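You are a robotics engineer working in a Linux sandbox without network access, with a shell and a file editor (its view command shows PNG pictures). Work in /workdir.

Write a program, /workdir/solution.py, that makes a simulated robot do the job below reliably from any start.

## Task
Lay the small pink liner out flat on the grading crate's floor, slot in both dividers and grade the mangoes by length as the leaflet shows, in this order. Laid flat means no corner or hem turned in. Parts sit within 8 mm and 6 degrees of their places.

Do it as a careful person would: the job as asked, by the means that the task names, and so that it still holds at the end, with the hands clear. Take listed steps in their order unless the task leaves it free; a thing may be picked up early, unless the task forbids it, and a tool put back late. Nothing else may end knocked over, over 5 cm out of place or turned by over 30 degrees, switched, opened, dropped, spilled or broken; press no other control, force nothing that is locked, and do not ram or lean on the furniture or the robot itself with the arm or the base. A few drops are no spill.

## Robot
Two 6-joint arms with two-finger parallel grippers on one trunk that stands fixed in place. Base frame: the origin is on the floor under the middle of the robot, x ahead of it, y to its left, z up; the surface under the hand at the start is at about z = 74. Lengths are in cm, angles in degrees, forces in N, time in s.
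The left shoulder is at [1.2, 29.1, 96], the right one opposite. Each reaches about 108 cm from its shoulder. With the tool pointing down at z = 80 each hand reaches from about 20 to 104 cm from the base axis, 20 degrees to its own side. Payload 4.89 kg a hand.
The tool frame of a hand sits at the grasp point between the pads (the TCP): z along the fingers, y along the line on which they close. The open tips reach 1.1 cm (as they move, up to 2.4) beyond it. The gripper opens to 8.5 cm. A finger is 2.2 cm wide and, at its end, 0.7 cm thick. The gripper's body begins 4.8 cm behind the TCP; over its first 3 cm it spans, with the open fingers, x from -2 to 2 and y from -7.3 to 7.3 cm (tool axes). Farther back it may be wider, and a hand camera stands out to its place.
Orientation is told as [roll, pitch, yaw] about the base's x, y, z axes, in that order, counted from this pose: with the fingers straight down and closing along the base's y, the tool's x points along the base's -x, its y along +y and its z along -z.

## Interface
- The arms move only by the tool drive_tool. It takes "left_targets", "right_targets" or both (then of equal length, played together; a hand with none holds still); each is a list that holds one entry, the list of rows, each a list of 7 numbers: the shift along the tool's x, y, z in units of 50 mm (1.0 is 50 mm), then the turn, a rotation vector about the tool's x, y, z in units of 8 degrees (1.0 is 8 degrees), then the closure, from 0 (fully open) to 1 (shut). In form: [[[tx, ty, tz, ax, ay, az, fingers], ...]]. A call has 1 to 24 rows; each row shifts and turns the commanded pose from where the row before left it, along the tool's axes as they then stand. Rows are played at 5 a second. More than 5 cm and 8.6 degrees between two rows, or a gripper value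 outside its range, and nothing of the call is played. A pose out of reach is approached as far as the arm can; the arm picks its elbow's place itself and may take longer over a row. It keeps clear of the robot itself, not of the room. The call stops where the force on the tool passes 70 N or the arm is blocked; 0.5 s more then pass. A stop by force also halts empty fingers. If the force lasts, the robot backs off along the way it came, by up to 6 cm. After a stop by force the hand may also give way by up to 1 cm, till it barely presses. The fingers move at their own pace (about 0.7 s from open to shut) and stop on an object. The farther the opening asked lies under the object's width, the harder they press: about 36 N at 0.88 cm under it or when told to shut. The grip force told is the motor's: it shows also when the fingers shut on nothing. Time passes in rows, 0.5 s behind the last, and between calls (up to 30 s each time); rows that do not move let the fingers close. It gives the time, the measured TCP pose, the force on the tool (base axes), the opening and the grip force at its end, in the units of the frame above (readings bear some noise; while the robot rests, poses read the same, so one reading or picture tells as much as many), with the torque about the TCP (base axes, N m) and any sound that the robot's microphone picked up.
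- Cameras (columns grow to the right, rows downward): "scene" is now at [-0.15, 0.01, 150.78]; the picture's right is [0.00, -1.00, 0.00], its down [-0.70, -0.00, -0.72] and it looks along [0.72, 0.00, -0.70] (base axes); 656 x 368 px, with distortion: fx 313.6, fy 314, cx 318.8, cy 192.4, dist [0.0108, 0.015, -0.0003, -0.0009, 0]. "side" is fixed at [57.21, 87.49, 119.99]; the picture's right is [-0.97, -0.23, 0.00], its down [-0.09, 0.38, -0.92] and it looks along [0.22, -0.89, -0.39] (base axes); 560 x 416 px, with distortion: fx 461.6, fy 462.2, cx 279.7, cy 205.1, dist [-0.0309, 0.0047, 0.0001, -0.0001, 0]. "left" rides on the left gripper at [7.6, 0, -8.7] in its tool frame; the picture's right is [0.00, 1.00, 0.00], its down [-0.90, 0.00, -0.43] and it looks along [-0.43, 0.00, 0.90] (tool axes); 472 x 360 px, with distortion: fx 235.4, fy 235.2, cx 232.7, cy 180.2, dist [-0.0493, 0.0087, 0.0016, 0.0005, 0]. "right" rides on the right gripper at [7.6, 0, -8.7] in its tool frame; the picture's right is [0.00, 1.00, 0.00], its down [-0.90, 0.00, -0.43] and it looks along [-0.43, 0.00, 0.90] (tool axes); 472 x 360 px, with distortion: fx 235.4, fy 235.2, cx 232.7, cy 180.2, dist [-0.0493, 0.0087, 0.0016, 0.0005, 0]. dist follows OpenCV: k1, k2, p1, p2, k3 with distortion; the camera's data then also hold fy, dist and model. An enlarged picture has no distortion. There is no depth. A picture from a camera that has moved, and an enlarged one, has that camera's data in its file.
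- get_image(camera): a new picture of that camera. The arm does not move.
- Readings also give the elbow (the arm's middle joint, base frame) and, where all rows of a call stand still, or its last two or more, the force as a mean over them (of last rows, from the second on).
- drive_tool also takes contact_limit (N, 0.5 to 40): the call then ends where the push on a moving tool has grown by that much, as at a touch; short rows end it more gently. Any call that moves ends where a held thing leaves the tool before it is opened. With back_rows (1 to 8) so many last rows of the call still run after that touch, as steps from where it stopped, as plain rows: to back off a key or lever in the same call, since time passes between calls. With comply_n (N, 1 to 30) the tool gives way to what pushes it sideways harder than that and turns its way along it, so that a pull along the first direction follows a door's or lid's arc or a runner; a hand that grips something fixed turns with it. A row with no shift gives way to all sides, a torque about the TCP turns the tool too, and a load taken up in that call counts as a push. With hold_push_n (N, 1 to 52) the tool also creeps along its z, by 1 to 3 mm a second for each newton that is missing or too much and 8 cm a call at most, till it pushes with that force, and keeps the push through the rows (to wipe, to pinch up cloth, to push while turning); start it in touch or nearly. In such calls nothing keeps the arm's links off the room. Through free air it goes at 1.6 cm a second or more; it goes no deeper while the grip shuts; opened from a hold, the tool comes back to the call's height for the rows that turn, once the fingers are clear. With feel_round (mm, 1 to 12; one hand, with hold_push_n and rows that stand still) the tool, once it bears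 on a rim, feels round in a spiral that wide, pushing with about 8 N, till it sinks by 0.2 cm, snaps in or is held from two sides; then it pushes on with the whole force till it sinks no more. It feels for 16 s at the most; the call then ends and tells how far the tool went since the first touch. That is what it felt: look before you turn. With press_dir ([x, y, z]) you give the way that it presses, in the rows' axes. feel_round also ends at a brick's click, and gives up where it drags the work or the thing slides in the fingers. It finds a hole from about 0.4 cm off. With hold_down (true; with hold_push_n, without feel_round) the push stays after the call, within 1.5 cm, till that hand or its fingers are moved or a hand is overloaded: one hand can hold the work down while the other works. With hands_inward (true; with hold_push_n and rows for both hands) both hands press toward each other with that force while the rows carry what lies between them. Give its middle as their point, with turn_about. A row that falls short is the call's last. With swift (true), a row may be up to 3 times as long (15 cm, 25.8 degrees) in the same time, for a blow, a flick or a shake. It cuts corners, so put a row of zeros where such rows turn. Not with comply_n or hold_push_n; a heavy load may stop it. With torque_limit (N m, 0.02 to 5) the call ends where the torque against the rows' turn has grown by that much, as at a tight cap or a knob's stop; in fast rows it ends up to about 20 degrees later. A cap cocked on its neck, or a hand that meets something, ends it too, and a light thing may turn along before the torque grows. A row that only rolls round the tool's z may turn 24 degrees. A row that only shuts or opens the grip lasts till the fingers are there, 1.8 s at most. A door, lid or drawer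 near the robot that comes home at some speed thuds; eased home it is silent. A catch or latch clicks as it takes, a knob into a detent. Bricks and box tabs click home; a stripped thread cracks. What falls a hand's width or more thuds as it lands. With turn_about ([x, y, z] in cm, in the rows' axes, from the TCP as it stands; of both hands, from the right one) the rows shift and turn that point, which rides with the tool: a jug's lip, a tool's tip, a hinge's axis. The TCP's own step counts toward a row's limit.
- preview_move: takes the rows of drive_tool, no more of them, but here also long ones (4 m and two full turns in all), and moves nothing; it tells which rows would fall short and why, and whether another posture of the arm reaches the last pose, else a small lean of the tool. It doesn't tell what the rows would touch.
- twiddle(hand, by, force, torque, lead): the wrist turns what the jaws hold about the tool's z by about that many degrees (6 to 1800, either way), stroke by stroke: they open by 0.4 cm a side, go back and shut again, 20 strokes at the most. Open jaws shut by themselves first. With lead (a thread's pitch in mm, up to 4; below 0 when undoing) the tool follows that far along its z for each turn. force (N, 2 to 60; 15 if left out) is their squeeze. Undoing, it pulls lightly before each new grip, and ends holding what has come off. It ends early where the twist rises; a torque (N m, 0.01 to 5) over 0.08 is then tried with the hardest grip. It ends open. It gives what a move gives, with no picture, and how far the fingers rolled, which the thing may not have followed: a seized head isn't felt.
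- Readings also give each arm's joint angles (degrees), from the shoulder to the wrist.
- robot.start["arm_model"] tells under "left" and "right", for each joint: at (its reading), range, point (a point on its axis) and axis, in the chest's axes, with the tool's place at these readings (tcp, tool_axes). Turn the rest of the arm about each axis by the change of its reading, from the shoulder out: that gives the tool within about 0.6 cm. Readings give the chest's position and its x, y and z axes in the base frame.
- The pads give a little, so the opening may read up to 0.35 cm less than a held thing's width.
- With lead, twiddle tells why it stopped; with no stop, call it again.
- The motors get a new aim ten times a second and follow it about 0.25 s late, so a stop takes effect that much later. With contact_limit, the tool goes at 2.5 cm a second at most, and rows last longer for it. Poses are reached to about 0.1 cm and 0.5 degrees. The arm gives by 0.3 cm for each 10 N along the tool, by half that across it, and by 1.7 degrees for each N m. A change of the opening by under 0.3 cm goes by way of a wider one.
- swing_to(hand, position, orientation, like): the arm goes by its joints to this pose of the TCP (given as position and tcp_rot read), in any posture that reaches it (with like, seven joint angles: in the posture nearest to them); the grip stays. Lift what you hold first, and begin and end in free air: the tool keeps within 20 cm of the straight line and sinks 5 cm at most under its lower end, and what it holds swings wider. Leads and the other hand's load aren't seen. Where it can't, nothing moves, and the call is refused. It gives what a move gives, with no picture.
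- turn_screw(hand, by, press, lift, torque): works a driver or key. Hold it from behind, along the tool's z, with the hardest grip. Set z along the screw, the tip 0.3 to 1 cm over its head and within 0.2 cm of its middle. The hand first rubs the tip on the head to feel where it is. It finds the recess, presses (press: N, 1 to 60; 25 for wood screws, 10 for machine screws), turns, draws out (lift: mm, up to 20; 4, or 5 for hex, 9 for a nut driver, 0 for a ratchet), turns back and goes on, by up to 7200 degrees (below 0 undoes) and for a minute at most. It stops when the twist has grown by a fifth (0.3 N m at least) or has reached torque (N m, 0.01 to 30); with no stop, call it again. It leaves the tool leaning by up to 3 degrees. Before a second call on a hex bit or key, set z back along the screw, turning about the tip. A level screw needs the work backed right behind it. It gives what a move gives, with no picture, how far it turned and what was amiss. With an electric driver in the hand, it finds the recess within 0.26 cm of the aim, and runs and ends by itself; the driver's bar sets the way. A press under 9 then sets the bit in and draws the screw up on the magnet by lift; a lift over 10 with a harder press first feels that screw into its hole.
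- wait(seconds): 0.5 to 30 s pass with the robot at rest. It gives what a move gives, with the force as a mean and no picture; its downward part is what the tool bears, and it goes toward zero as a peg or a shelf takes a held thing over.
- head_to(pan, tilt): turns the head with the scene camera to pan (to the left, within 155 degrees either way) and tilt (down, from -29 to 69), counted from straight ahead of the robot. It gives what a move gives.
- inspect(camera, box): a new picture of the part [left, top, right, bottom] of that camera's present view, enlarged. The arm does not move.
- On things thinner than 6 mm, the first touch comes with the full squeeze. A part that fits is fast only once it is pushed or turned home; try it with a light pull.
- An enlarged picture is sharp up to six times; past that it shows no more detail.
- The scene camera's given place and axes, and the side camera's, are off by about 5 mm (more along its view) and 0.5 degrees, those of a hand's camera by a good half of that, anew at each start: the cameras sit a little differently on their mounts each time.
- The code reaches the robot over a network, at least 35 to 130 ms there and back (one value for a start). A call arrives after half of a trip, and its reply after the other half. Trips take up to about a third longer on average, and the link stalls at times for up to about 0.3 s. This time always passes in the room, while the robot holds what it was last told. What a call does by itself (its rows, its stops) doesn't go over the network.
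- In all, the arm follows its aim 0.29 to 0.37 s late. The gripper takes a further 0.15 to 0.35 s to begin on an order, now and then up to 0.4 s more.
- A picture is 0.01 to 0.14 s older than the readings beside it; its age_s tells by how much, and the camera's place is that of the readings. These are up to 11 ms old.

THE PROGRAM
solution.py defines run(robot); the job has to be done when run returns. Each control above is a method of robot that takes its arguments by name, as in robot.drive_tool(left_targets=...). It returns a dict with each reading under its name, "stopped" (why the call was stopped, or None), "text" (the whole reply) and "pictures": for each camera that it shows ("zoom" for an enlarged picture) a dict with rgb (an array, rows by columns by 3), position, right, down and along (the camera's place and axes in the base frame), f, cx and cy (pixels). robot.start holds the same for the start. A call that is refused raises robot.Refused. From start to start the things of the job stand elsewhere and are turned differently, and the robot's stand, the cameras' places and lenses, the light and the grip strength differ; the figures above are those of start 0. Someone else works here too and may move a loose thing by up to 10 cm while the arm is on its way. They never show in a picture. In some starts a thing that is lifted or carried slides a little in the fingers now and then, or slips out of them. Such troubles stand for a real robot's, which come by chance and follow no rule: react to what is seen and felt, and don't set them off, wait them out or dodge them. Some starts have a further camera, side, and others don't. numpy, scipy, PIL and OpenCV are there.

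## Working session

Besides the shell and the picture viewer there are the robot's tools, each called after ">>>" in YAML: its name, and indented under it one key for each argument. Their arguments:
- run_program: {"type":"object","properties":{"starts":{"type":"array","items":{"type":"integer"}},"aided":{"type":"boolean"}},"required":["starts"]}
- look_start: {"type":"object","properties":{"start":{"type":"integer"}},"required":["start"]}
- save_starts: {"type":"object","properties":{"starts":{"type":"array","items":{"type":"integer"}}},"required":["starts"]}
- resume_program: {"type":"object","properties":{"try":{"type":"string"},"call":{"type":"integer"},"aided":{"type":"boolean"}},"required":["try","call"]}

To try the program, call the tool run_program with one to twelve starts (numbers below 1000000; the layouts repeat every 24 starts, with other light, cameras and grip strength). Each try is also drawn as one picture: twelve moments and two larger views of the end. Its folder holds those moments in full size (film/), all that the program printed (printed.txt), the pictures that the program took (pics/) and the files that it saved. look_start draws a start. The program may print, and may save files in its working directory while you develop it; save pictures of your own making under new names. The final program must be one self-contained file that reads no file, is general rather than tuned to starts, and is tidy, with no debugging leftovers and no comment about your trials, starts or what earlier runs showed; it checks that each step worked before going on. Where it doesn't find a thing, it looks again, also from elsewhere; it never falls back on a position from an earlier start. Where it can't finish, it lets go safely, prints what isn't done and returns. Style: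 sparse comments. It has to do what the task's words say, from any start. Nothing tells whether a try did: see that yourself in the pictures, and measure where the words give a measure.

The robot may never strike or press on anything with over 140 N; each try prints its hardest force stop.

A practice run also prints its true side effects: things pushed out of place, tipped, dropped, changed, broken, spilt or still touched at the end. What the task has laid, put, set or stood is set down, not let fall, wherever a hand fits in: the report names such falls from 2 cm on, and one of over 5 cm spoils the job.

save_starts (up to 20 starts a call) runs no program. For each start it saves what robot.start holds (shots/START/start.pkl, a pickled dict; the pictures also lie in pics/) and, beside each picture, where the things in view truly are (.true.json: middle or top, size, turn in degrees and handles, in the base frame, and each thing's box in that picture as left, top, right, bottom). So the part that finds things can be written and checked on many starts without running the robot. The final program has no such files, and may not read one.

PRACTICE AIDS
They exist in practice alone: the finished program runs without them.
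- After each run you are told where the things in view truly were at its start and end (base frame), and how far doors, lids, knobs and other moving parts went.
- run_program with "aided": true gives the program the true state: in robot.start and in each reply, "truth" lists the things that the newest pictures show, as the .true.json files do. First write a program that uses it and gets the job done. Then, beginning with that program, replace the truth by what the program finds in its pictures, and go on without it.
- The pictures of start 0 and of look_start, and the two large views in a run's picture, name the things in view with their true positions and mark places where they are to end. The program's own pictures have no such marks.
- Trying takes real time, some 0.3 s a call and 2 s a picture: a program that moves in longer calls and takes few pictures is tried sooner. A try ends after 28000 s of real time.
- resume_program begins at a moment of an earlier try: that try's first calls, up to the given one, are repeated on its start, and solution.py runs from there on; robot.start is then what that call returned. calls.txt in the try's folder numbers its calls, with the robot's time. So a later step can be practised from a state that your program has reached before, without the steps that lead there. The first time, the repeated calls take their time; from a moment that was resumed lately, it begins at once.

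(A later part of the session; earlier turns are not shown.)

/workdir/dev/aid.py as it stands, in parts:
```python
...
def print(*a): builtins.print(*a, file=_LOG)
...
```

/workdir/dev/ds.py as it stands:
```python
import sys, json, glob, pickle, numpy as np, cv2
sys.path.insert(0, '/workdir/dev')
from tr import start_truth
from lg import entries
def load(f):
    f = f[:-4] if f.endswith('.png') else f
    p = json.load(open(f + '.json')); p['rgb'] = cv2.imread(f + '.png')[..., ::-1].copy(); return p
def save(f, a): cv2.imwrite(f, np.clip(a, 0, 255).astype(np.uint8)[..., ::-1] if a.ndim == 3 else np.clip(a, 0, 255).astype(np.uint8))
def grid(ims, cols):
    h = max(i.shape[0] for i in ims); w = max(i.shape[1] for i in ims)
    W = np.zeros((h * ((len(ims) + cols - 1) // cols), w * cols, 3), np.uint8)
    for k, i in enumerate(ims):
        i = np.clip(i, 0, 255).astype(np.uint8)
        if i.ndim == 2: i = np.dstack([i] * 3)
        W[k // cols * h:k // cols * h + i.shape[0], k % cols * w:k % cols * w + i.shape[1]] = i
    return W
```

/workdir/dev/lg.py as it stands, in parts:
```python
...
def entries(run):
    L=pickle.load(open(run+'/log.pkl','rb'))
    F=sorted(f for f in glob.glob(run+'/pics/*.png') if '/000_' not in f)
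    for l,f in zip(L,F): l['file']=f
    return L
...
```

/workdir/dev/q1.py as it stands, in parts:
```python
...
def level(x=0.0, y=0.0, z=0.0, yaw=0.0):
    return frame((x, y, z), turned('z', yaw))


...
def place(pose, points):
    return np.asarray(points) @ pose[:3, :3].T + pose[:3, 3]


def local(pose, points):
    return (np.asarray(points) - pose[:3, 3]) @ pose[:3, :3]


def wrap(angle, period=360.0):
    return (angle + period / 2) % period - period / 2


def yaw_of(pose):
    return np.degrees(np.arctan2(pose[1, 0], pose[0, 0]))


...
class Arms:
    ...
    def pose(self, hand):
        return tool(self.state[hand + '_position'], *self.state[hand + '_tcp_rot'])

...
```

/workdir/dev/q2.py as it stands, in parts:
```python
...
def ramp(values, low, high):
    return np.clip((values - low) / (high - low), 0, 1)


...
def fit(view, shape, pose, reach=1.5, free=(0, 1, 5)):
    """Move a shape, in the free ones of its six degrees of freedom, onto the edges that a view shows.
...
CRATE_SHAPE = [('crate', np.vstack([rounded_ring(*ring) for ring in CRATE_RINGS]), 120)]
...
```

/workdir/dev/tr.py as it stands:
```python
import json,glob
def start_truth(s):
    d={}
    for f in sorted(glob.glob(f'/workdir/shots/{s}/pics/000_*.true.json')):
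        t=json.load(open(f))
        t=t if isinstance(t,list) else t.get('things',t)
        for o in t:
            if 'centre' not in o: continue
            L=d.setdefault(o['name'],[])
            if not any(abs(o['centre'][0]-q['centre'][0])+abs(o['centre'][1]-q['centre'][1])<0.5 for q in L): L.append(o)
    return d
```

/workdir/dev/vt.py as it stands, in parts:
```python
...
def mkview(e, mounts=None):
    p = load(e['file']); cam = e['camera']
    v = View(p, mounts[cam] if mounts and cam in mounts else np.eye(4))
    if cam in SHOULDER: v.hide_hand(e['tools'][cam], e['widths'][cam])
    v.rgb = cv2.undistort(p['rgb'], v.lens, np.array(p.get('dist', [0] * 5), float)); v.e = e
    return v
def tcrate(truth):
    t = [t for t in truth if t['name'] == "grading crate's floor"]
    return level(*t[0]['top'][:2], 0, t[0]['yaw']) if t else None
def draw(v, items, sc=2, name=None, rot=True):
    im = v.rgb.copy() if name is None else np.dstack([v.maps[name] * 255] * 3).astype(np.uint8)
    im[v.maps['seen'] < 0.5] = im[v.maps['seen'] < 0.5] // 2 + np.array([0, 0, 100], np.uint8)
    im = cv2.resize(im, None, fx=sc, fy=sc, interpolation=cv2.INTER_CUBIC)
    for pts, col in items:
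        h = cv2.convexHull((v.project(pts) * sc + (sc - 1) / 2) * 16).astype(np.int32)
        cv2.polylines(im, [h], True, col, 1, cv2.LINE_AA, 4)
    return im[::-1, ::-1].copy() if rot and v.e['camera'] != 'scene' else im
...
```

```bash
cd /workdir; cat dev/q3.py dev/dbg.py
```

```text
# ---------------------------------------------------------------- the job

def crosswise(crate):
    """Hand yaws that lay the crate's length across the picture."""
    yaw = wrap(yaw_of(crate) + 90, 180)
    return (yaw,) if abs(yaw) < 60 else (yaw, yaw + 180)


class Job:
    def __init__(self, robot):
        self.arms = Arms(robot)
        self.eyes = Eyes(robot, self.arms)
        self.scene = Scene()

    # ---- the crate

    def locate_crate(self, hand, guesses=()):
        """A view from above the crate, and the crate's pose in it."""
        for guess in chain(guesses, self.eyes.sightings(CRATE_PATCH)):
            for distance in (43, 46):
                view = self.eyes.look(hand, place(at_height(guess, FLOOR), (0, 0, 0)), distance, crosswise(guess))
                found = see_crate(view, at_height(guess, 0))
                if found is not None and agree(found, guess, 3, 10):
                    return view, found
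                guess = guess if found is None else found
        raise Trouble('the crate cannot be found')

    def orient_crate(self, views, crate):
        return max((crate, crate @ level(yaw=180)), key=lambda pose: sum(rib_contrast(view, pose) for view in views))

    def measure_crate(self):
        """Find the empty crate, and set the hand cameras right by the holes in its floor."""
        for distance in (30, 34, 37):
            view, crate = self.locate_crate('right')
            middle, views = place(crate, FLOOR * UP), [('right', view)]
            for hand, yaw, farther in (('right', 75, 0), ('right', -60, 0), ('left', -75, 0), ('left', 0, 6)):
                views.append((hand, self.eyes.look(hand, middle, distance + farther, (yaw,))))
            result = calibrate(views, crate)
            if result:
                crate, self.eyes.mounts = result
                self.scene.crate = self.orient_crate([view for _, view in views], crate)
                return
        raise Trouble("the crate's floor cannot be measured")

    def follow_crate(self, found):
        if not agree(found, self.scene.crate, 0.3, 0.7):
            self.scene.move_crate(facing(found, yaw_of(self.scene.crate)))

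    def check_crate(self, hand='right'):
        view, found = self.locate_crate(hand, [self.scene.crate])
        self.follow_crate(found)
        return view

    # ---- the liner

    def find_liner(self, guesses=()):
        """A view of the liner lying flat on the table, and its pose there."""
        for guess in chain(guesses, self.eyes.sightings(LINER_PATCH)):
            for nearer in (9, 12):
                view = self.eyes.look('left', guess[:3, 3] - (nearer, 0, 0), 29 + nearer)
                sheet = see_flat_liner(view, guess)
                if sheet is not None:
                    return view, facing(sheet, 0)
        raise Trouble('the liner is not found lying flat')

    def slide(self, hand, sheet, goal):
        """Press on the middle of the sheet with both fingertips and slide it to the goal."""
        arms, yaw = self.arms, wrap(yaw_of(sheet), 90)
        on_sheet = tool(sheet[:3, 3], yaw=yaw)
        if not arms.travel(hand, shifted(on_sheet, 10 * UP), FULL_OPENING):
            return
        there = fit(self.eyes.view(hand), LINER_SHAPE, sheet, 2.5)
        if there.support < 0.2 or apart(there.pose, sheet) > 1.5:
            return
        if arms.touch(hand, on_sheet, 2) < 2:
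            end = tool((*goal[:2, 3], arms.pose(hand)[2, 3]), yaw=yaw + wrap(yaw_of(goal) - yaw_of(sheet)))
            arms.move(hand, (None, None, 2), (end, None, 4), (None, None, 2), step=1.0, turn=3, hold_push_n=3)
        arms.back_out(hand, 4)

    def scoop(self, sheet):
        """Take the hem that overhangs the table between the pads and lift the sheet; True if it hangs there."""
        arms, hem = self.arms, sheet @ level(-LINER[0] / 2)

        def jaws(x, z, tilt=47):
            return hem @ tool((x, 0, z), -tilt, 0, 90)

        closing = [(jaws(4 - 2.3 * k, 1 + 1.6 * k), 7 * (1 - k)) for k in np.linspace(0.1, 1, 10)]
        if (arms.travel('left', jaws(2, 14, 20), 7.0) and arms.move('left', jaws(0.2, 6), jaws(0.2, 1))
                and arms.move('left', jaws(4, 1), step=1.0) and arms.move('left', *closing, (None, 0, 3))
                and arms.holds('left') and arms.move('left', jaws(4, 12), jaws(10, 24, 40), jaws(16, 44, 35), step=2.0)):
            return arms.holds('left')
        arms.grip('left', 7.0)
        arms.move('left', shifted(arms.pose('left'), (-5, 0, 3)), step=2.0)
        return False

    def pick_up_liner(self):
        edge, known = None, []
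        for _ in range(7):
            view, sheet = self.find_liner(known)
            known = [sheet]
            edge = see_table_edge(view, sheet) if edge is None else edge
            if edge is None:
                known = [sheet @ level(-4)]
                continue
            overhanging = edge @ level(LINER[0] / 2 - 6.0, local(edge, sheet[:3, 3])[1])
            if not agree(sheet, overhanging, 1.0, 5):
                self.slide('left', sheet, overhanging)
                known = [overhanging @ level(3)]
            elif self.scoop(sheet):
                return
        raise Trouble('the liner cannot be picked up')

    def spread_liner(self):
        """Land the hanging sheet's free end at the crate's far end and lay it down backward."""
        arms = self.arms
        lane = facing(at_height(self.scene.crate, FLOOR), -45)

        def over(x, z, tilt, y=0.0):
            return lane @ tool((x, y, z), -tilt, 0, 90)

        arms.make_room('left')
        if arms.move('left', over(-9, 43, 37, -1), (None, None, 3), step=2.0, turn=4):
            arms.move('left', over(-4, 35.5, 37, -1), over(0, 30.5, 37, -1), over(-8, 28, 40, -1),
                      over(-14, 24, 44, -0.5), over(-15.5, 19, 50), over(-11.8, 12.8, 55), step=1.2)
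        arms.move('left', (over(-11.8, 12.8, 48), 2.5, 3), (over(-11.8, 12.8, 30), 6.0, 4),
                  (over(-12.2, 13, 0), FULL_OPENING), (None, None, 2), over(-12.2, 18, 0), step=1.0, turn=4)

    def centre_liner(self):
        for shift, turn in ((0.3, 1.0), (0.4, 1.5), (0.5, 2.0), (0.6, 3.0)):
            view = self.check_crate()
            goal = at_height(self.scene.crate, FLOOR)
            sheet = see_flat_liner(view, goal)
            if sheet is not None and agree(sheet, goal, shift, turn):
                return True
            if sheet is not None:
                self.slide('right', sheet, goal)
        return False

    def lay_liner(self):
        self.measure_crate()
        self.pick_up_liner()
        self.check_crate()
        self.spread_liner()
        if not self.centre_liner():
            raise Trouble('the liner does not lie flat in the crate')

    # ---- the dividers

    def find_spare_dividers(self):
        scene = self.scene
        wanted = len(SLOTS) - len(scene.slotted)
        for guess in chain(scene.spare[:1], self.eyes.sightings(HOLDER_PATCH, scene.crate)):
            for aside in (4, -7, 7):
                found = see_spare_dividers(self.eyes.look('left', guess[:3, 3] + (0, aside, 0), 34), scene)
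                if len(found) >= wanted:
                    scene.spare = sorted(found[:wanted], key=lambda pose: apart(pose, scene.crate))
                    return
        raise Trouble('a divider cannot be found standing')

    def see_grasp(self, hand, grasp):
        """How the divider really sits in the hand, as the other hand's camera shows it."""
        expected = self.arms.pose(hand) @ np.linalg.inv(grasp)
        guesses = [expected @ level(x, 0, z) for x, z in product((0, -3, 3), (0, -2))]
        for distance, slant in ((32, 0.6), (36, 1.0), (28, 0.8)):
            view = self.eyes.look_sideways(OTHER[hand], expected[:3, 3], distance, slant)
            found = best_fit(view, DIVIDER_SHAPE, guesses, reach=2.0, free=(0, 2, 4))
            if found.support > 0.4:
                return np.linalg.inv(found.pose) @ self.arms.pose(hand)
        return grasp

    def take_divider(self, source, hop):
        arms, hand, taking = self.arms, hop.hand, source @ hop.grasp
        arms.make_room(hand)
        if not arms.travel(hand, shifted(taking, 5 * UP), DIVIDER_OPENING):
            return False
        if arms.touch(hand, taking, 5, step=1.0) < 0.6:
            arms.grip(hand, 0)
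            if arms.holds(hand) and arms.move(hand, at_height(source, CLEAR) @ hop.grasp, step=1.5):
                return True
            arms.grip(hand, DIVIDER_OPENING)
        arms.back_out(hand)
        return False

    def insert_divider(self, hop, slot):
        """Lower the held divider into its slot and let go just above its seat: pressing would shift the liner."""
        arms, hand, grasp = self.arms, hop.hand, hop.grasp
        for tries_left in reversed(range(4)):
            goal = facing(self.scene.slot(slot), yaw_of(hop.goal))
            above = at_height(goal, CLEAR)
            shown = facing(level(*above[:3, 3]), yaw_of(arms.pose(hand) @ np.linalg.inv(grasp)))
            arms.travel(hand, (above if abs(wrap(yaw_of(above), 180)) < 30 else shown) @ grasp, step=3)
            if not arms.holds(hand):
                break
            grasp = self.see_grasp(hand, grasp)
            arms.travel(hand, above @ grasp, step=3)
            if arms.touch(hand, shifted(goal, 0.25 * UP) @ grasp, 4) < 0.4 or not arms.holds(hand) or not tries_left:
                break
            arms.move(hand, at_height(arms.pose(hand), (above @ grasp)[2, 3] + 2), step=1.5)
            self.check_crate(OTHER[hand])
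            arms.make_room(hand)
        arms.grip(hand, DIVIDER_OPENING)
        arms.back_out(hand, 8)

    def slot_dividers(self):
        scene = self.scene
        far, near = sorted(SLOTS, key=lambda x: -apart(scene.slot(x), level(*SHOULDER['left'])))
        for _ in range(7):
            view = self.check_crate()
            scene.slotted = [x for x in SLOTS if slot_filled(view, scene.slot(x))]
            if len(scene.slotted) == len(SLOTS):
                scene.spare = []
                return
            if near in scene.slotted:
                source, slot, scene.slotted = scene.slot(near), far, []
                hop = divider_hop(scene, 'right', source, slot)
            else:
                self.find_spare_dividers()
                source, slot = scene.spare.pop(0), far
                hop = divider_hop(scene, 'left', source, slot)
                # Where the far slot is beyond the left arm, the right one takes the divider on from the near slot.
                if far in scene.slotted or hop.value < -1.7:
                    slot, hop = near, divider_hop(scene, 'left', source, near)
            if not np.isfinite(hop.value):
                raise Trouble('a divider or its slot is out of reach')
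            if self.take_divider(source, hop):
                self.insert_divider(hop, slot)
        raise Trouble('a divider does not go into its slot')

    # ---- the mangoes

    def note_mangoes(self, view, bay=None):
        scene = self.scene
        seen = see_mangoes(view, scene, bay)
        unseen = [mango for mango in scene.mangoes
                  if scene.bay_of(mango.pose) is not bay or not plain_to_see(view, mango, scene)]
        scene.mangoes = seen + [mango for mango in unseen if all(apart(mango.pose, other.pose) > 3.5 for other in seen)]

    def look_into_bay(self, grade):
        scene, yaw = self.scene, yaw_of(self.scene.crate)
        view = self.eyes.look('right', scene.berth(grade, 0)[:3, 3], 28, (yaw, yaw + 180))
        rim = fit(view, CRATE_SHAPE, scene.crate, 1.0)
        if rim.support < 0.25 or not agree(rim.pose, scene.crate, 0.5, 1.2):
            self.check_crate()
            yaw = yaw_of(scene.crate)
            view = self.eyes.look('right', scene.berth(grade, 0)[:3, 3], 28, (yaw, yaw + 180))
        self.note_mangoes(view, grade)

    def look_at(self, pose, distance=28):
        if self.scene.in_crate(pose):
            self.look_into_bay(self.scene.bay_of(pose))
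        else:
            hand, target = 'right' if pose[1, 3] < 15 else 'left', at_height(pose, FLOOR + 2)[:3, 3]
            self.note_mangoes(self.eyes.look(hand, target, distance, (0, 150, -150)))

    def find_mangoes(self, likely=()):
        """Look at the likely places, then wherever something netted shows, till all mangoes are known."""
        scene = self.scene
        guesses = chain(likely, self.eyes.sightings(MANGO_PATCH, scene.crate), (scene.berth(grade, 0) for grade in GRADES))
        while any(len(scene.of(grade)) < len(ROWS) for grade in GRADES):
            guess = next(guesses, None)
            if guess is None:
                raise Trouble('a mango cannot be found')
            misgraded = any(len(scene.of(grade)) > len(ROWS) for grade in GRADES)
            if misgraded or scene.in_crate(guess) or all(apart(guess, mango.pose) > 4 for mango in scene.mangoes):
                self.look_at(guess, 32)

    def take_mango(self, mango, hop, opening):
        arms, hand, taking = self.arms, hop.hand, mango.pose @ hop.grasp
        arms.make_room(hand)
        if not arms.travel(hand, shifted(taking, 9 * way_out(taking)), opening):
            return False
        there = fit(self.eyes.view(hand), mango_shape(mango.grade, mango.side), mango.pose)
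        if there.support < 0.2 or not agree(there.pose, mango.pose, 0.9, 12):
            return False
        if arms.touch(hand, taking, 4, step=1.0) < 0.5 and arms.grip_softly(hand, mango.grade.width):
            return True
        self.release(hand, opening)
        return False

    def release(self, hand, opening):
        self.arms.grip(hand, opening)
        self.arms.back_out(hand)

    def set_down(self, hand, putting):
        """Carry the held mango to a tool pose; False if it is lost or meets something on the way down."""
        arms, here = self.arms, self.arms.pose(hand)
        if apart(here, putting) < 5 and abs(here[2, 3] - putting[2, 3]) < 1 and here[:3, 0] @ putting[:3, 0] > 0.95:
            there = arms.move(hand, shifted(here, UP), shifted(putting, UP), step=1.0)
        else:
            there = arms.move(hand, shifted(here, 3 * UP), step=1.5) and arms.travel(hand, raised(hand, putting), step=3)
        return there and arms.holds(hand) and arms.touch(hand, shifted(putting, -0.1 * UP), 5) < 1.2

    def carry_mango(self, mango, hop, planner):
        """True if the mango was let go at the hop's goal; if that is blocked, it is put back."""
        arms, hand, source = self.arms, hop.hand, mango.pose
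        if not self.take_mango(mango, hop, planner.opening(source)):
            return False
        for goal in (hop.goal, source):
            if arms.holds(hand) and self.set_down(hand, goal @ hop.grasp):
                self.release(hand, planner.opening(goal))
                mango.pose = goal
                return goal is hop.goal
        arms.let_go(hand)
        return False

    def fill_bay(self, grade):
        scene, setbacks = self.scene, 0
        for _ in range(16):
            moves = next_moves(scene, grade)
            if not moves:
                return
            mango, row = max(moves, key=lambda move: MangoPlanner(scene, move[0], setbacks).plan(move[1]).value)
            likely = [mango.pose]
            if not scene.in_crate(mango.pose):
                self.look_at(mango.pose)
                mango = next((other for other in scene.of(grade) if apart(other.pose, mango.pose) < 2), None)
            if mango:
                planner = MangoPlanner(scene, mango, setbacks)
                hop = planner.plan(row)
                if not np.isfinite(hop.value):
                    raise Trouble(f'a {grade.name} mango cannot be gripped or brought to its place')
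                setbacks = 0 if self.carry_mango(mango, hop, planner) else setbacks + 1
                likely.insert(0, self.arms.pose(hop.hand))
                if setbacks:
                    self.check_crate()
                self.look_at(mango.pose)
            self.find_mangoes(likely)
        raise Trouble(f'the {grade.name} mangoes do not come to lie in their places')

    def grade_mangoes(self):
        scene = self.scene
        self.find_mangoes()
        between = {tuple((a.pose[:2, 3] + b.pose[:2, 3]) / 2) for a, b in product(scene.mangoes, repeat=2)}
        scene.spots = [spot for spot in sorted(between) if reachable('right', tool((*spot, CLEAR)))]
        for grade in GRADES:
            self.fill_bay(grade)
        for grade in GRADES:
            self.look_into_bay(grade)
            self.find_mangoes()
            self.fill_bay(grade)


def run(robot):
    job = Job(robot)
    steps = [('laying the liner', job.lay_liner), ('slotting in the dividers', job.slot_dividers),
             ('grading the mangoes', job.grade_mangoes)]
    try:
        while steps:
            steps[0][1]()
            steps.pop(0)
    except (Trouble, robot.Refused) as trouble:
        print(f'Not done: {", ".join(name for name, _ in steps)} ({trouble}).')
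    for hand in SHOULDER:
        job.arms.let_go(hand)
    for hand in SHOULDER:
        job.arms.rest(hand)


import pickle, builtins, sys, functools, time as _time
_LOG = open('log.txt', 'w', buffering=1)
_S = dict(log=[], truth=[], t=0.0, job=None, n=0, calls=0)
def L(*a): builtins.print('%5.0f' % _S['t'], *a, file=_LOG)
def _p(P): return 'None' if P is None else '(%.2f %.2f %.1f %.1f)' % (*P[:3, 3], yaw_of(P))
def _true(name, near=None):
    out = []
    for t in _S['truth']:
        if name not in t['name']: continue
        if 'own_corners' in t:
            K = np.array(t['own_corners']); d = K[1] + K[2] - K[0] - K[3]
            out.append((level(*K.mean(0), np.degrees(np.arctan2(d[1], d[0]))), 'z%.1f open%.2f' % (t['top_z'], t['lies_open'])))
        elif 'top' in t: out.append((level(*t['top'][:2], 0, t['yaw']), ''))
        else: out.append((level(*t['centre'], t['yaw']), t['name'][:3] + ' t%d' % t['tilt']))
    return min(out, key=lambda o: apart(o[0], near)) if out else None
def _err(name, P, period=180):
    o = None if P is None else _true(name, P)
    if o is None: return _p(P)
    return _p(P) + ' err[%.2f %.2f %.2f %.1f] %s' % (*local(o[0], P[:3, 3]), wrap(yaw_of(P) - yaw_of(o[0]), period), o[1])
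class _Robot:
    def __init__(s, r): s.r = r; s.start = r.start; s.Refused = r.Refused
    def __getattr__(s, name):
        def call(**k):
            r = getattr(s.r, name)(**k); _S['calls'] += 1
            _S['t'] = r.get('time_s', _S['t'])
            if name == 'drive_tool' and (r['stopped'] or 'reach' in r['text'] or 'body' in r['text']):
                h = 'left' if 'left_targets' in k else 'right'
                L('  !', h, 'call', _S['calls'], sys._getframe(2).f_code.co_name, repr(r['stopped'])[:110], '' if r['stopped'] else r['text'][:160].replace('\n', ' '), r[h + '_position'], r[h + '_force'])
            if name == 'get_image':
                _S['truth'] = r.get('truth', []); _S['n'] += 1; a = _S['job'].arms
                f = sys._getframe(2)
                while f.f_code.co_name in ('view', 'view_from', 'look', 'inner'): f = f.f_back
                _S['log'].append(dict(tag=f.f_code.co_name, camera=k['camera'], truth=_S['truth'], call=_S['calls'], tools={h: a.pose(h) for h in SHOULDER}, widths={h: a.width(h) for h in SHOULDER},
                                      mounts=dict(_S['job'].eyes.mounts), scene=pickle.dumps(dict(crate=_S['job'].scene.crate, slotted=_S['job'].scene.slotted, mangoes=[(m.grade.name, m.pose, m.side) for m in _S['job'].scene.mangoes]))))
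            return r
        return call
def _wrap(owner, name, show):
    f = owner[name] if isinstance(owner, dict) else getattr(owner, name)
    def inner(*a, **k):
        r = f(*a, **k)
        try: L('c%d p%d' % (_S['calls'], _S['n'] - 1), name, show(r, *a))
        except Exception as x: L(name, 'LOGFAIL', repr(x))
        return r
    if isinstance(owner, dict): owner[name] = inner
    else: setattr(owner, name, inner)
_G = globals(); _fits = []
_bf = best_fit
def best_fit(*a, **k):
    r = _bf(*a, **k); _fits.append(r); del _fits[:-1]; return r
_f0 = fit
def fit(*a, **k):
    r = _f0(*a, **k); who = sys._getframe(1).f_code.co_name
    if who in ('slide', 'take_mango', 'look_into_bay'): L('  fit', who, 'sup %.2f seen %.2f shift %.2f turn %.1f' % (r.support, r.in_sight, apart(r.pose, a[2]), wrap(yaw_of(r.pose) - yaw_of(a[2]))))
    return r
_sup = lambda: 'sup %.2f seen %.2f' % (_fits[-1].support, _fits[-1].in_sight)
_wrap(_G, 'see_crate', lambda r, *a: _err('floor', r) + ' ' + _sup())
_wrap(_G, 'floor_holes', lambda r, *a: len(r[0]))
_wrap(_G, 'calibrate', lambda r, *a: r and _err('floor', r[0]))
_wrap(Job, 'orient_crate', lambda r, *a: _err('floor', r, 360))
_wrap(_G, 'see_flat_liner', lambda r, *a: _err('liner', r) + ' ' + _sup())
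_wrap(_G, 'see_table_edge', lambda r, *a: _p(r))
_wrap(Job, 'scoop', lambda r, j, *a: (r, j.arms.width('left')))
_wrap(_G, 'see_spare_dividers', lambda r, *a: [_err('divider', p) for p in r])
_wrap(_G, 'slot_filled', lambda r, v, s: (bool(r), _err('divider', s)))
_wrap(_G, 'divider_hop', lambda r, s, h, src, x: (h, x, round(float(r.value), 2)))
_wrap(Job, 'take_divider', lambda r, j, s, hop: (r, j.arms.width(hop.hand)))
_wrap(Job, 'see_grasp', lambda r, j, h, g: _err('divider', j.arms.pose(h) @ np.linalg.inv(r)) + ' change %s ' % (np.linalg.inv(r)[:3, 3] - np.linalg.inv(g)[:3, 3]).round(2) + _sup())
_wrap(Arms, 'touch', lambda r, a, h, *x: '%s left %.2f F %s' % (sys._getframe(2).f_code.co_name, r, a.state[h + '_force']))
_wrap(Arms, 'grip_softly', lambda r, a, h, w: (r, 'w %.2f of %.1f' % (a.width(h), w), a.squeeze(h)))
def _m(m, sc):
    s = m.grade.name[:3] + ('' if m.side > 0 else '~')
    o = _true('mango', m.pose)
    e = '' if o is None else ' e[%.1f %.1f %.0f %s]' % (*local(o[0], m.pose[:3, 3])[:2], wrap(yaw_of(m.pose) - yaw_of(o[0])), o[1] if o[1][:3] != m.grade.name[:3] else o[1][4:])
    if sc.in_crate(m.pose): return s + '<%.2f %.2f %.1f>' % (local(sc.crate, m.pose[:3, 3])[0] - m.grade.bay, local(sc.crate, m.pose[:3, 3])[1], wrap(yaw_of(m.pose) - yaw_of(sc.crate))) + e
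    return s + '(%.0f %.0f)' % tuple(m.pose[:2, 3]) + e
_wrap(_G, 'see_mangoes', lambda r, v, sc, b: ' '.join(_m(m, sc) for m in r))
_cm = Job.carry_mango
def _carry(j, m, hop, planner):
    L('CARRY', m.grade.name, _p(m.pose), '->', _p(hop.goal), hop.hand, '%.2f' % hop.value, Rotation.from_matrix(hop.grasp[:3, :3] @ DOWN).as_euler('yxz', degrees=True).round(), 'call', _S['calls'])
    r = _cm(j, m, hop, planner)
    if not r: L('CARRY FAILED')
    return r
Job.carry_mango = _carry
_ji = Job.__init__
def _init(j, r): _ji(j, r); _S['job'] = j
Job.__init__ = _init
_run = run
def run(robot):
    try: _run(_Robot(robot))
    finally:
        L('END')
        try:
            r = robot.get_image(camera='scene'); _S['log'].append(dict(tag='end', camera='scene', truth=r.get('truth', []), tools={}, widths={}))
        finally: pickle.dump(_S['log'], open('log.pkl', 'wb'))
```

```bash
cd /workdir; ls runs | tail -15; ls runs/034_start127 runs/034_start127/pics | head -60; cat runs/034_start127/log.txt | head -40; cat dev/vt.py dev/t_look.py dev/score.py
```

```text
032_start21
033_start0
033_start16
034_start123
034_start124
034_start127
034_start130
034_start132
034_start133
034_start135
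034_start136
034_start138
034_start139
034_start140
034_start142
runs/034_start127:
calls.txt
film
film.png
log.pkl
log.txt
pics
printed.txt
solution.py

runs/034_start127/pics:
000_left.json
000_left.png
000_right.json
000_right.png
000_scene.json
000_scene.png
000_side.json
000_side.png
005_scene.json
005_scene.png
007_right.json
007_right.png
010_right.json
010_right.png
013_right.json
013_right.png
017_right.json
017_right.png
019_right.json
019_right.png
022_right.json
022_right.png
024_right.json
024_right.png
026_right.json
026_right.png
031_left.json
031_left.png
034_scene.json
034_scene.png
   10 c6 p1 see_crate None sup 0.37 seen 0.57
   12 c8 p2 see_crate None sup 0.36 seen 0.61
   20 c14 p4 see_crate None sup 0.34 seen 0.68
   22 c16 p5 see_crate None sup 0.32 seen 0.89
   26 c20 p7 see_crate None sup 0.37 seen 0.65
   29 c22 p8 see_crate None sup 0.38 seen 0.78
   40 END
import sys, time; sys.path.insert(0,'/workdir/dev')
from ds import *
import glob, os
src = open('/workdir/dev/q1.py').read() + open('/workdir/dev/q2.py').read() + open('/workdir/dev/q3.py').read()
exec(compile(src, 'src', 'exec'))
def mkview(e, mounts=None):
    p = load(e['file']); cam = e['camera']
    v = View(p, mounts[cam] if mounts and cam in mounts else np.eye(4))
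    if cam in SHOULDER: v.hide_hand(e['tools'][cam], e['widths'][cam])
    v.rgb = cv2.undistort(p['rgb'], v.lens, np.array(p.get('dist', [0] * 5), float)); v.e = e
    return v
def tcrate(truth):
    t = [t for t in truth if t['name'] == "grading crate's floor"]
    return level(*t[0]['top'][:2], 0, t[0]['yaw']) if t else None
def draw(v, items, sc=2, name=None, rot=True):
    im = v.rgb.copy() if name is None else np.dstack([v.maps[name] * 255] * 3).astype(np.uint8)
    im[v.maps['seen'] < 0.5] = im[v.maps['seen'] < 0.5] // 2 + np.array([0, 0, 100], np.uint8)
    im = cv2.resize(im, None, fx=sc, fy=sc, interpolation=cv2.INTER_CUBIC)
    for pts, col in items:
        h = cv2.convexHull((v.project(pts) * sc + (sc - 1) / 2) * 16).astype(np.int32)
        cv2.polylines(im, [h], True, col, 1, cv2.LINE_AA, 4)
    return im[::-1, ::-1].copy() if rot and v.e['camera'] != 'scene' else im
RUNS = ['/workdir/runs/023_start%d' % s for s in (1, 6, 7, 11, 13, 19, 2, 4, 9, 16)]
import sys; sys.path.insert(0,'dev')
from vt import *
np.set_printoptions(linewidth=200,suppress=True,precision=1)
E=entries(sys.argv[1]); ims=[]
for i in map(int,sys.argv[2:]):
    e=E[i]; v=mkview(e,e.get('mounts')); 
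    P=patches(v,*MANGO_PATCH)
    print(i,e['tag'],e['camera'],e['tools'].get(e['camera'],np.eye(4))[:3,3],[tuple(p[:2,3]) for p in P] if e['tag'] not in('measure_crate',) else '')
    im=draw(v,[(place(p,box(10.5,4.5)),(255,0,0)) for p in P] if e['tag'] not in('measure_crate',) else [],1)
    ims.append(cv2.copyMakeBorder(im,0,368-im.shape[0],0,656-im.shape[1],0)[:, :656 if any(E[int(k)]['camera']=='scene' for k in sys.argv[2:]) else 472])
n=3 if ims[0].shape[1]<500 else 2
while len(ims)%n: ims.append(ims[0]*0)
save('dev/m.png',np.vstack([np.hstack(ims[i:i+n]) for i in range(0,len(ims),n)]))
import sys,re,glob; sys.path.insert(0,'/workdir/dev')
from vt import *
for r in sorted(glob.glob('/workdir/runs/%s_*'%sys.argv[1])):
    L=pickle.load(open(r+'/log.pkl','rb')); T=L[-1]['truth']; C=tcrate(T); log=open(r+'/log.txt').read()
    if C is None: print(r[-9:],'no truth'); continue
    out=[]
    for t in T:
        if 'mango' in t['name']:
            g=[g for g in GRADES if t['name'].startswith(g.name)][0]; x,y,_=local(C,t['centre'])
            out.append((np.hypot(x-g.bay,min(abs(y-r) for r in ROWS)),abs(wrap(t['yaw']-yaw_of(C))),t['tilt']-(16 if g.name=='short' else 6)))
    o=np.array(out); lin=[t for t in T if 'liner' in t['name']][0]; K=local(C,np.array(lin['own_corners'])); d=K[1]+K[2]-K[0]-K[3]
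    print(r.split('start')[1],'n%d'%len(o),'pos %.2f yaw %.1f tilt %d'%(o[:,0].max(),o[:,1].max(),abs(o[:,2]).max()),'| liner %.2f %.1f'%(np.hypot(*K.mean(0)[:2]),wrap(np.degrees(np.arctan2(d[1],d[0])),180)),
      '| carries',log.count('CARRY ')-log.count('CARRY FAILED'),'failed',log.count('CARRY FAILED'),'left',log.count('left the tool'),'slides',log.count('touch slide'),'div',log.count('take_divider ('),'pics',len(L),open(r+'/printed.txt').read().strip()[-60:])
```

```bash
cd /workdir; cat dev/ds.py; cat > dev/t_c.py <<'E'
import sys; sys.path.insert(0,'dev')
from vt import *
E=entries(sys.argv[1]); ims=[]
for i in map(int,sys.argv[2:]):
    e=E[i]; v=mkview(e,e.get('mounts')); C=tcrate(e['truth'])
    f=fit(v,CRATE_SHAPE,C,2.5); print(i,f.support,f.in_sight,local(C,f.pose[:3,3]))
    ims.append(np.vstack([draw(v,[(place(f.pose,CRATE_SHAPE[0][1]),(255,0,0))],1),draw(v,[],1,'crate')]))
save('dev/m.png',np.hstack(ims))
E
python3 dev/t_c.py runs/034_start127 1 4 5
```

```text
import sys, json, glob, pickle, numpy as np, cv2
sys.path.insert(0, '/workdir/dev')
from tr import start_truth
from lg import entries
def load(f):
    f = f[:-4] if f.endswith('.png') else f
    p = json.load(open(f + '.json')); p['rgb'] = cv2.imread(f + '.png')[..., ::-1].copy(); return p
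def save(f, a): cv2.imwrite(f, np.clip(a, 0, 255).astype(np.uint8)[..., ::-1] if a.ndim == 3 else np.clip(a, 0, 255).astype(np.uint8))
def grid(ims, cols):
    h = max(i.shape[0] for i in ims); w = max(i.shape[1] for i in ims)
    W = np.zeros((h * ((len(ims) + cols - 1) // cols), w * cols, 3), np.uint8)
    for k, i in enumerate(ims):
        i = np.clip(i, 0, 255).astype(np.uint8)
        if i.ndim == 2: i = np.dstack([i] * 3)
        W[k // cols * h:k // cols * h + i.shape[0], k % cols * w:k % cols * w + i.shape[1]] = i
    return W
1 0.3589887953447551 0.575 [-0.3500197  -0.47258276  0.        ]
4 0.3369702966917165 0.6583333333333333 [ 0.54499796 -0.34811174  0.        ]
5 0.36992386735579197 0.8083333333333333 [ 0.46939462 -0.18908161  0.        ]
```

View /workdir/dev/m.png

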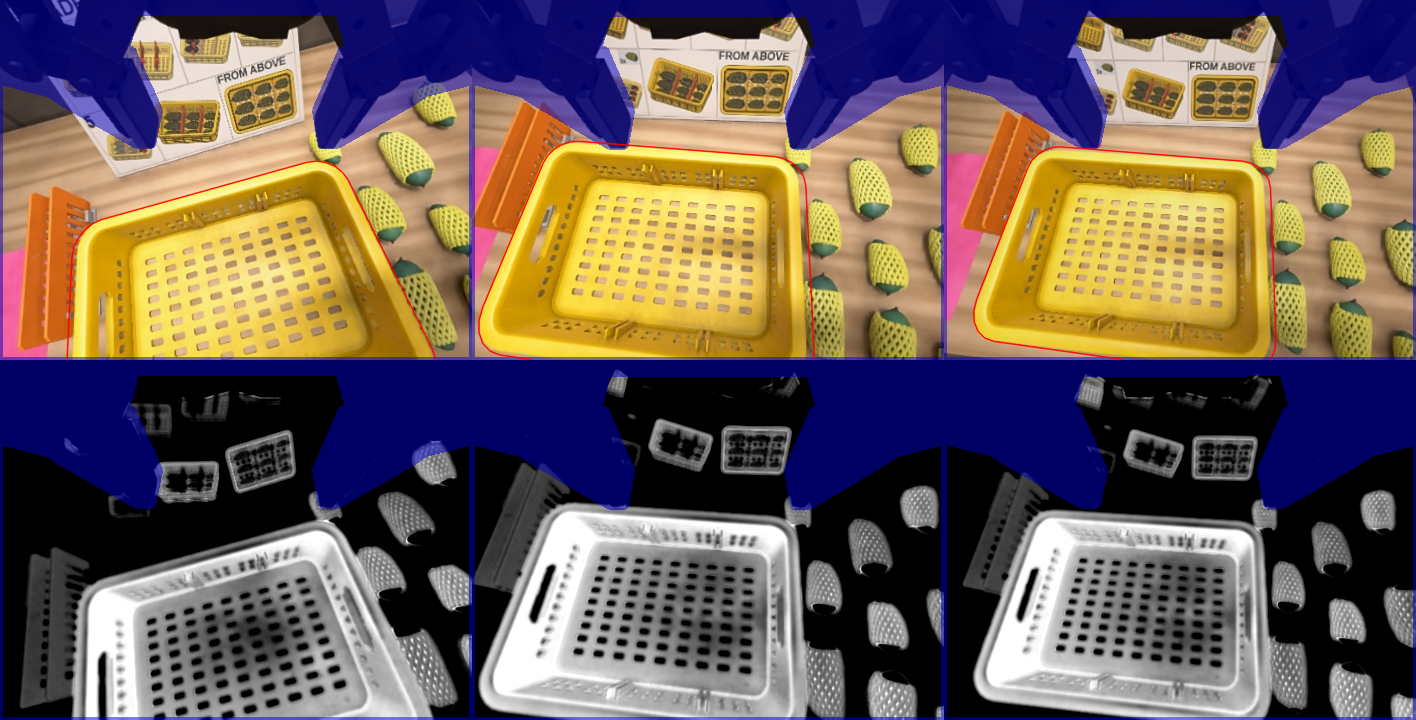

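```bash
cd /workdir; nproc; cat dev/lg.py; ls runs | sed 's/_start.*//' | uniq -c | tail -12; cat > dev/t_c2.py <<'E'
import sys; sys.path.insert(0,'dev')
import vt
from vt import *
from multiprocessing import Pool
cv2.setNumThreads(1)
def cm(rgb,lo,hi):
    light = rgb.max(-1) + 6
    r, g, b = np.moveaxis(rgb, -1, 0) / light
    return ramp(g - b, lo, hi) * ramp(g - r, 0.25, 0.1)
V=[(0.25,0.7),(0.25,0.6),(0.25,0.5),(0.28,0.5),(0.2,0.5),(0.3,0.55)]
def one(r):
    E=entries(r); out=[]
    for i,e in enumerate(E):
        if e['tag']!='locate_crate': continue
        C=tcrate(e['truth'])
        if C is None: continue
        v=mkview(e,e.get('mounts')); rgb=cv2.GaussianBlur(v.rgb.astype(np.float32),(0,0),0.6); row=[]
        for lo,hi in V:
            v.maps['crate']=cm(rgb,lo,hi)
            f=fit(v,CRATE_SHAPE,C@level(1,1,0,2),2.5)
            row.append((f.support,*local(C,f.pose[:3,3])[:2],wrap(yaw_of(f.pose)-yaw_of(C),180),bool(e.get('mounts'))))
        out.append(row)
    return r,np.array(out)
R=sorted(glob.glob('runs/034_*')+glob.glob('runs/031_*')+glob.glob('runs/030_*'))
with Pool(4) as p: res=p.map(one,R)
np.set_printoptions(linewidth=200,suppress=True,precision=2)
for r,o in res:
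    if len(o): print(r[5:],len(o),o[:,:,0].min(0),(np.hypot(o[:,:,1],o[:,:,2])*o[:,:,4]).max(0))
A=np.concatenate([o for r,o in res if len(o)]); A=A[A[:,0,4]>0]
print(np.sqrt((A[:,:,1:4]**2).mean(0)))
E
python3 dev/t_c2.py
```

```text
2
import pickle,glob,json,cv2,numpy as np
def entries(run):
    L=pickle.load(open(run+'/log.pkl','rb'))
    F=sorted(f for f in glob.glob(run+'/pics/*.png') if '/000_' not in f)
    for l,f in zip(L,F): l['file']=f
    return L
def pic(l):
    p=json.load(open(l['file'][:-4]+'.json')); p['rgb']=cv2.imread(l['file'])[...,::-1].copy(); return p
     10 023
      4 024
      3 025
      1 026
      1 027
      1 028
      1 029
      1 030
     12 031
      3 032
      2 033
     12 034
030_start0 8 [0.56 0.74 0.78 0.8  0.74 0.82] [0.18 0.19 0.23 0.22 0.23 0.2 ]
031_start1 9 [0.66 0.78 0.77 0.77 0.77 0.78] [0.17 0.18 0.23 0.21 0.24 0.19]
031_start11 9 [0.62 0.7  0.63 0.67 0.6  0.72] [0.05 0.07 0.14 0.13 0.12 0.09]
031_start13 11 [0.53 0.52 0.51 0.51 0.51 0.52] [0.16 0.15 0.19 0.18 0.2  0.15]
031_start14 8 [0.55 0.71 0.63 0.66 0.61 0.74] [0.14 0.15 0.21 0.21 0.21 0.17]
031_start16 9 [0.44 0.51 0.52 0.52 0.5  0.55] [0.03 0.05 0.07 0.07 0.07 0.05]
031_start17 9 [0.51 0.72 0.74 0.77 0.7  0.8 ] [0.1  0.09 0.11 0.11 0.1  0.09]
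031_start2 13 [0.49 0.55 0.57 0.57 0.55 0.56] [0.15 0.18 0.23 0.22 0.23 0.2 ]
031_start21 8 [0.51 0.62 0.68 0.71 0.62 0.7 ] [0.12 0.11 0.15 0.15 0.15 0.12]
031_start5 11 [0.22 0.33 0.46 0.48 0.39 0.46] [0.11 0.09 0.12 0.12 0.1  0.1 ]
031_start6 9 [0.24 0.31 0.4  0.46 0.31 0.44] [0.17 0.17 0.19 0.19 0.19 0.18]
031_start8 9 [0.66 0.8  0.76 0.78 0.73 0.82] [0.14 0.14 0.19 0.18 0.2  0.15]
031_start9 8 [0.75 0.75 0.69 0.7  0.66 0.74] [0.09 0.11 0.16 0.15 0.17 0.12]
034_start123 10 [0.49 0.66 0.74 0.76 0.68 0.8 ] [0.13 0.14 0.19 0.19 0.18 0.16]
034_start124 8 [0.64 0.71 0.64 0.67 0.61 0.72] [0.17 0.2  0.27 0.26 0.27 0.22]
034_start127 6 [0.34 0.45 0.55 0.55 0.54 0.51] [0. 0. 0. 0. 0. 0.]
034_start130 8 [0.5  0.66 0.7  0.71 0.65 0.74] [0.17 0.19 0.3  0.29 0.3  0.22]
034_start132 12 [0.26 0.41 0.54 0.61 0.45 0.58] [0.1  0.08 0.11 0.11 0.1  0.07]
034_start133 9 [0.56 0.62 0.67 0.66 0.68 0.63] [0.22 0.2  0.23 0.22 0.25 0.19]
034_start135 9 [0.5  0.54 0.6  0.59 0.6  0.55] [0.12 0.13 0.18 0.17 0.17 0.15]
034_start136 8 [0.62 0.76 0.88 0.86 0.87 0.79] [0.14 0.16 0.18 0.18 0.18 0.18]
034_start138 7 [0.57 0.63 0.65 0.63 0.66 0.62] [0.06 0.05 0.07 0.06 0.07 0.05]
034_start139 10 [0.62 0.65 0.58 0.6  0.56 0.64] [0.16 0.14 0.13 0.13 0.12 0.15]
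034_start140 9 [0.49 0.64 0.71 0.72 0.66 0.69] [0.1  0.1  0.2  0.19 0.19 0.12]
034_start142 8 [0.56 0.6  0.55 0.56 0.53 0.6 ] [0.17 0.16 0.2  0.18 0.22 0.16]
[[0.09 0.07 0.22]
 [0.1  0.06 0.24]
 [0.13 0.06 0.25]
 [0.13 0.06 0.25]
 [0.14 0.07 0.25]
 [0.11 0.06 0.24]]
```

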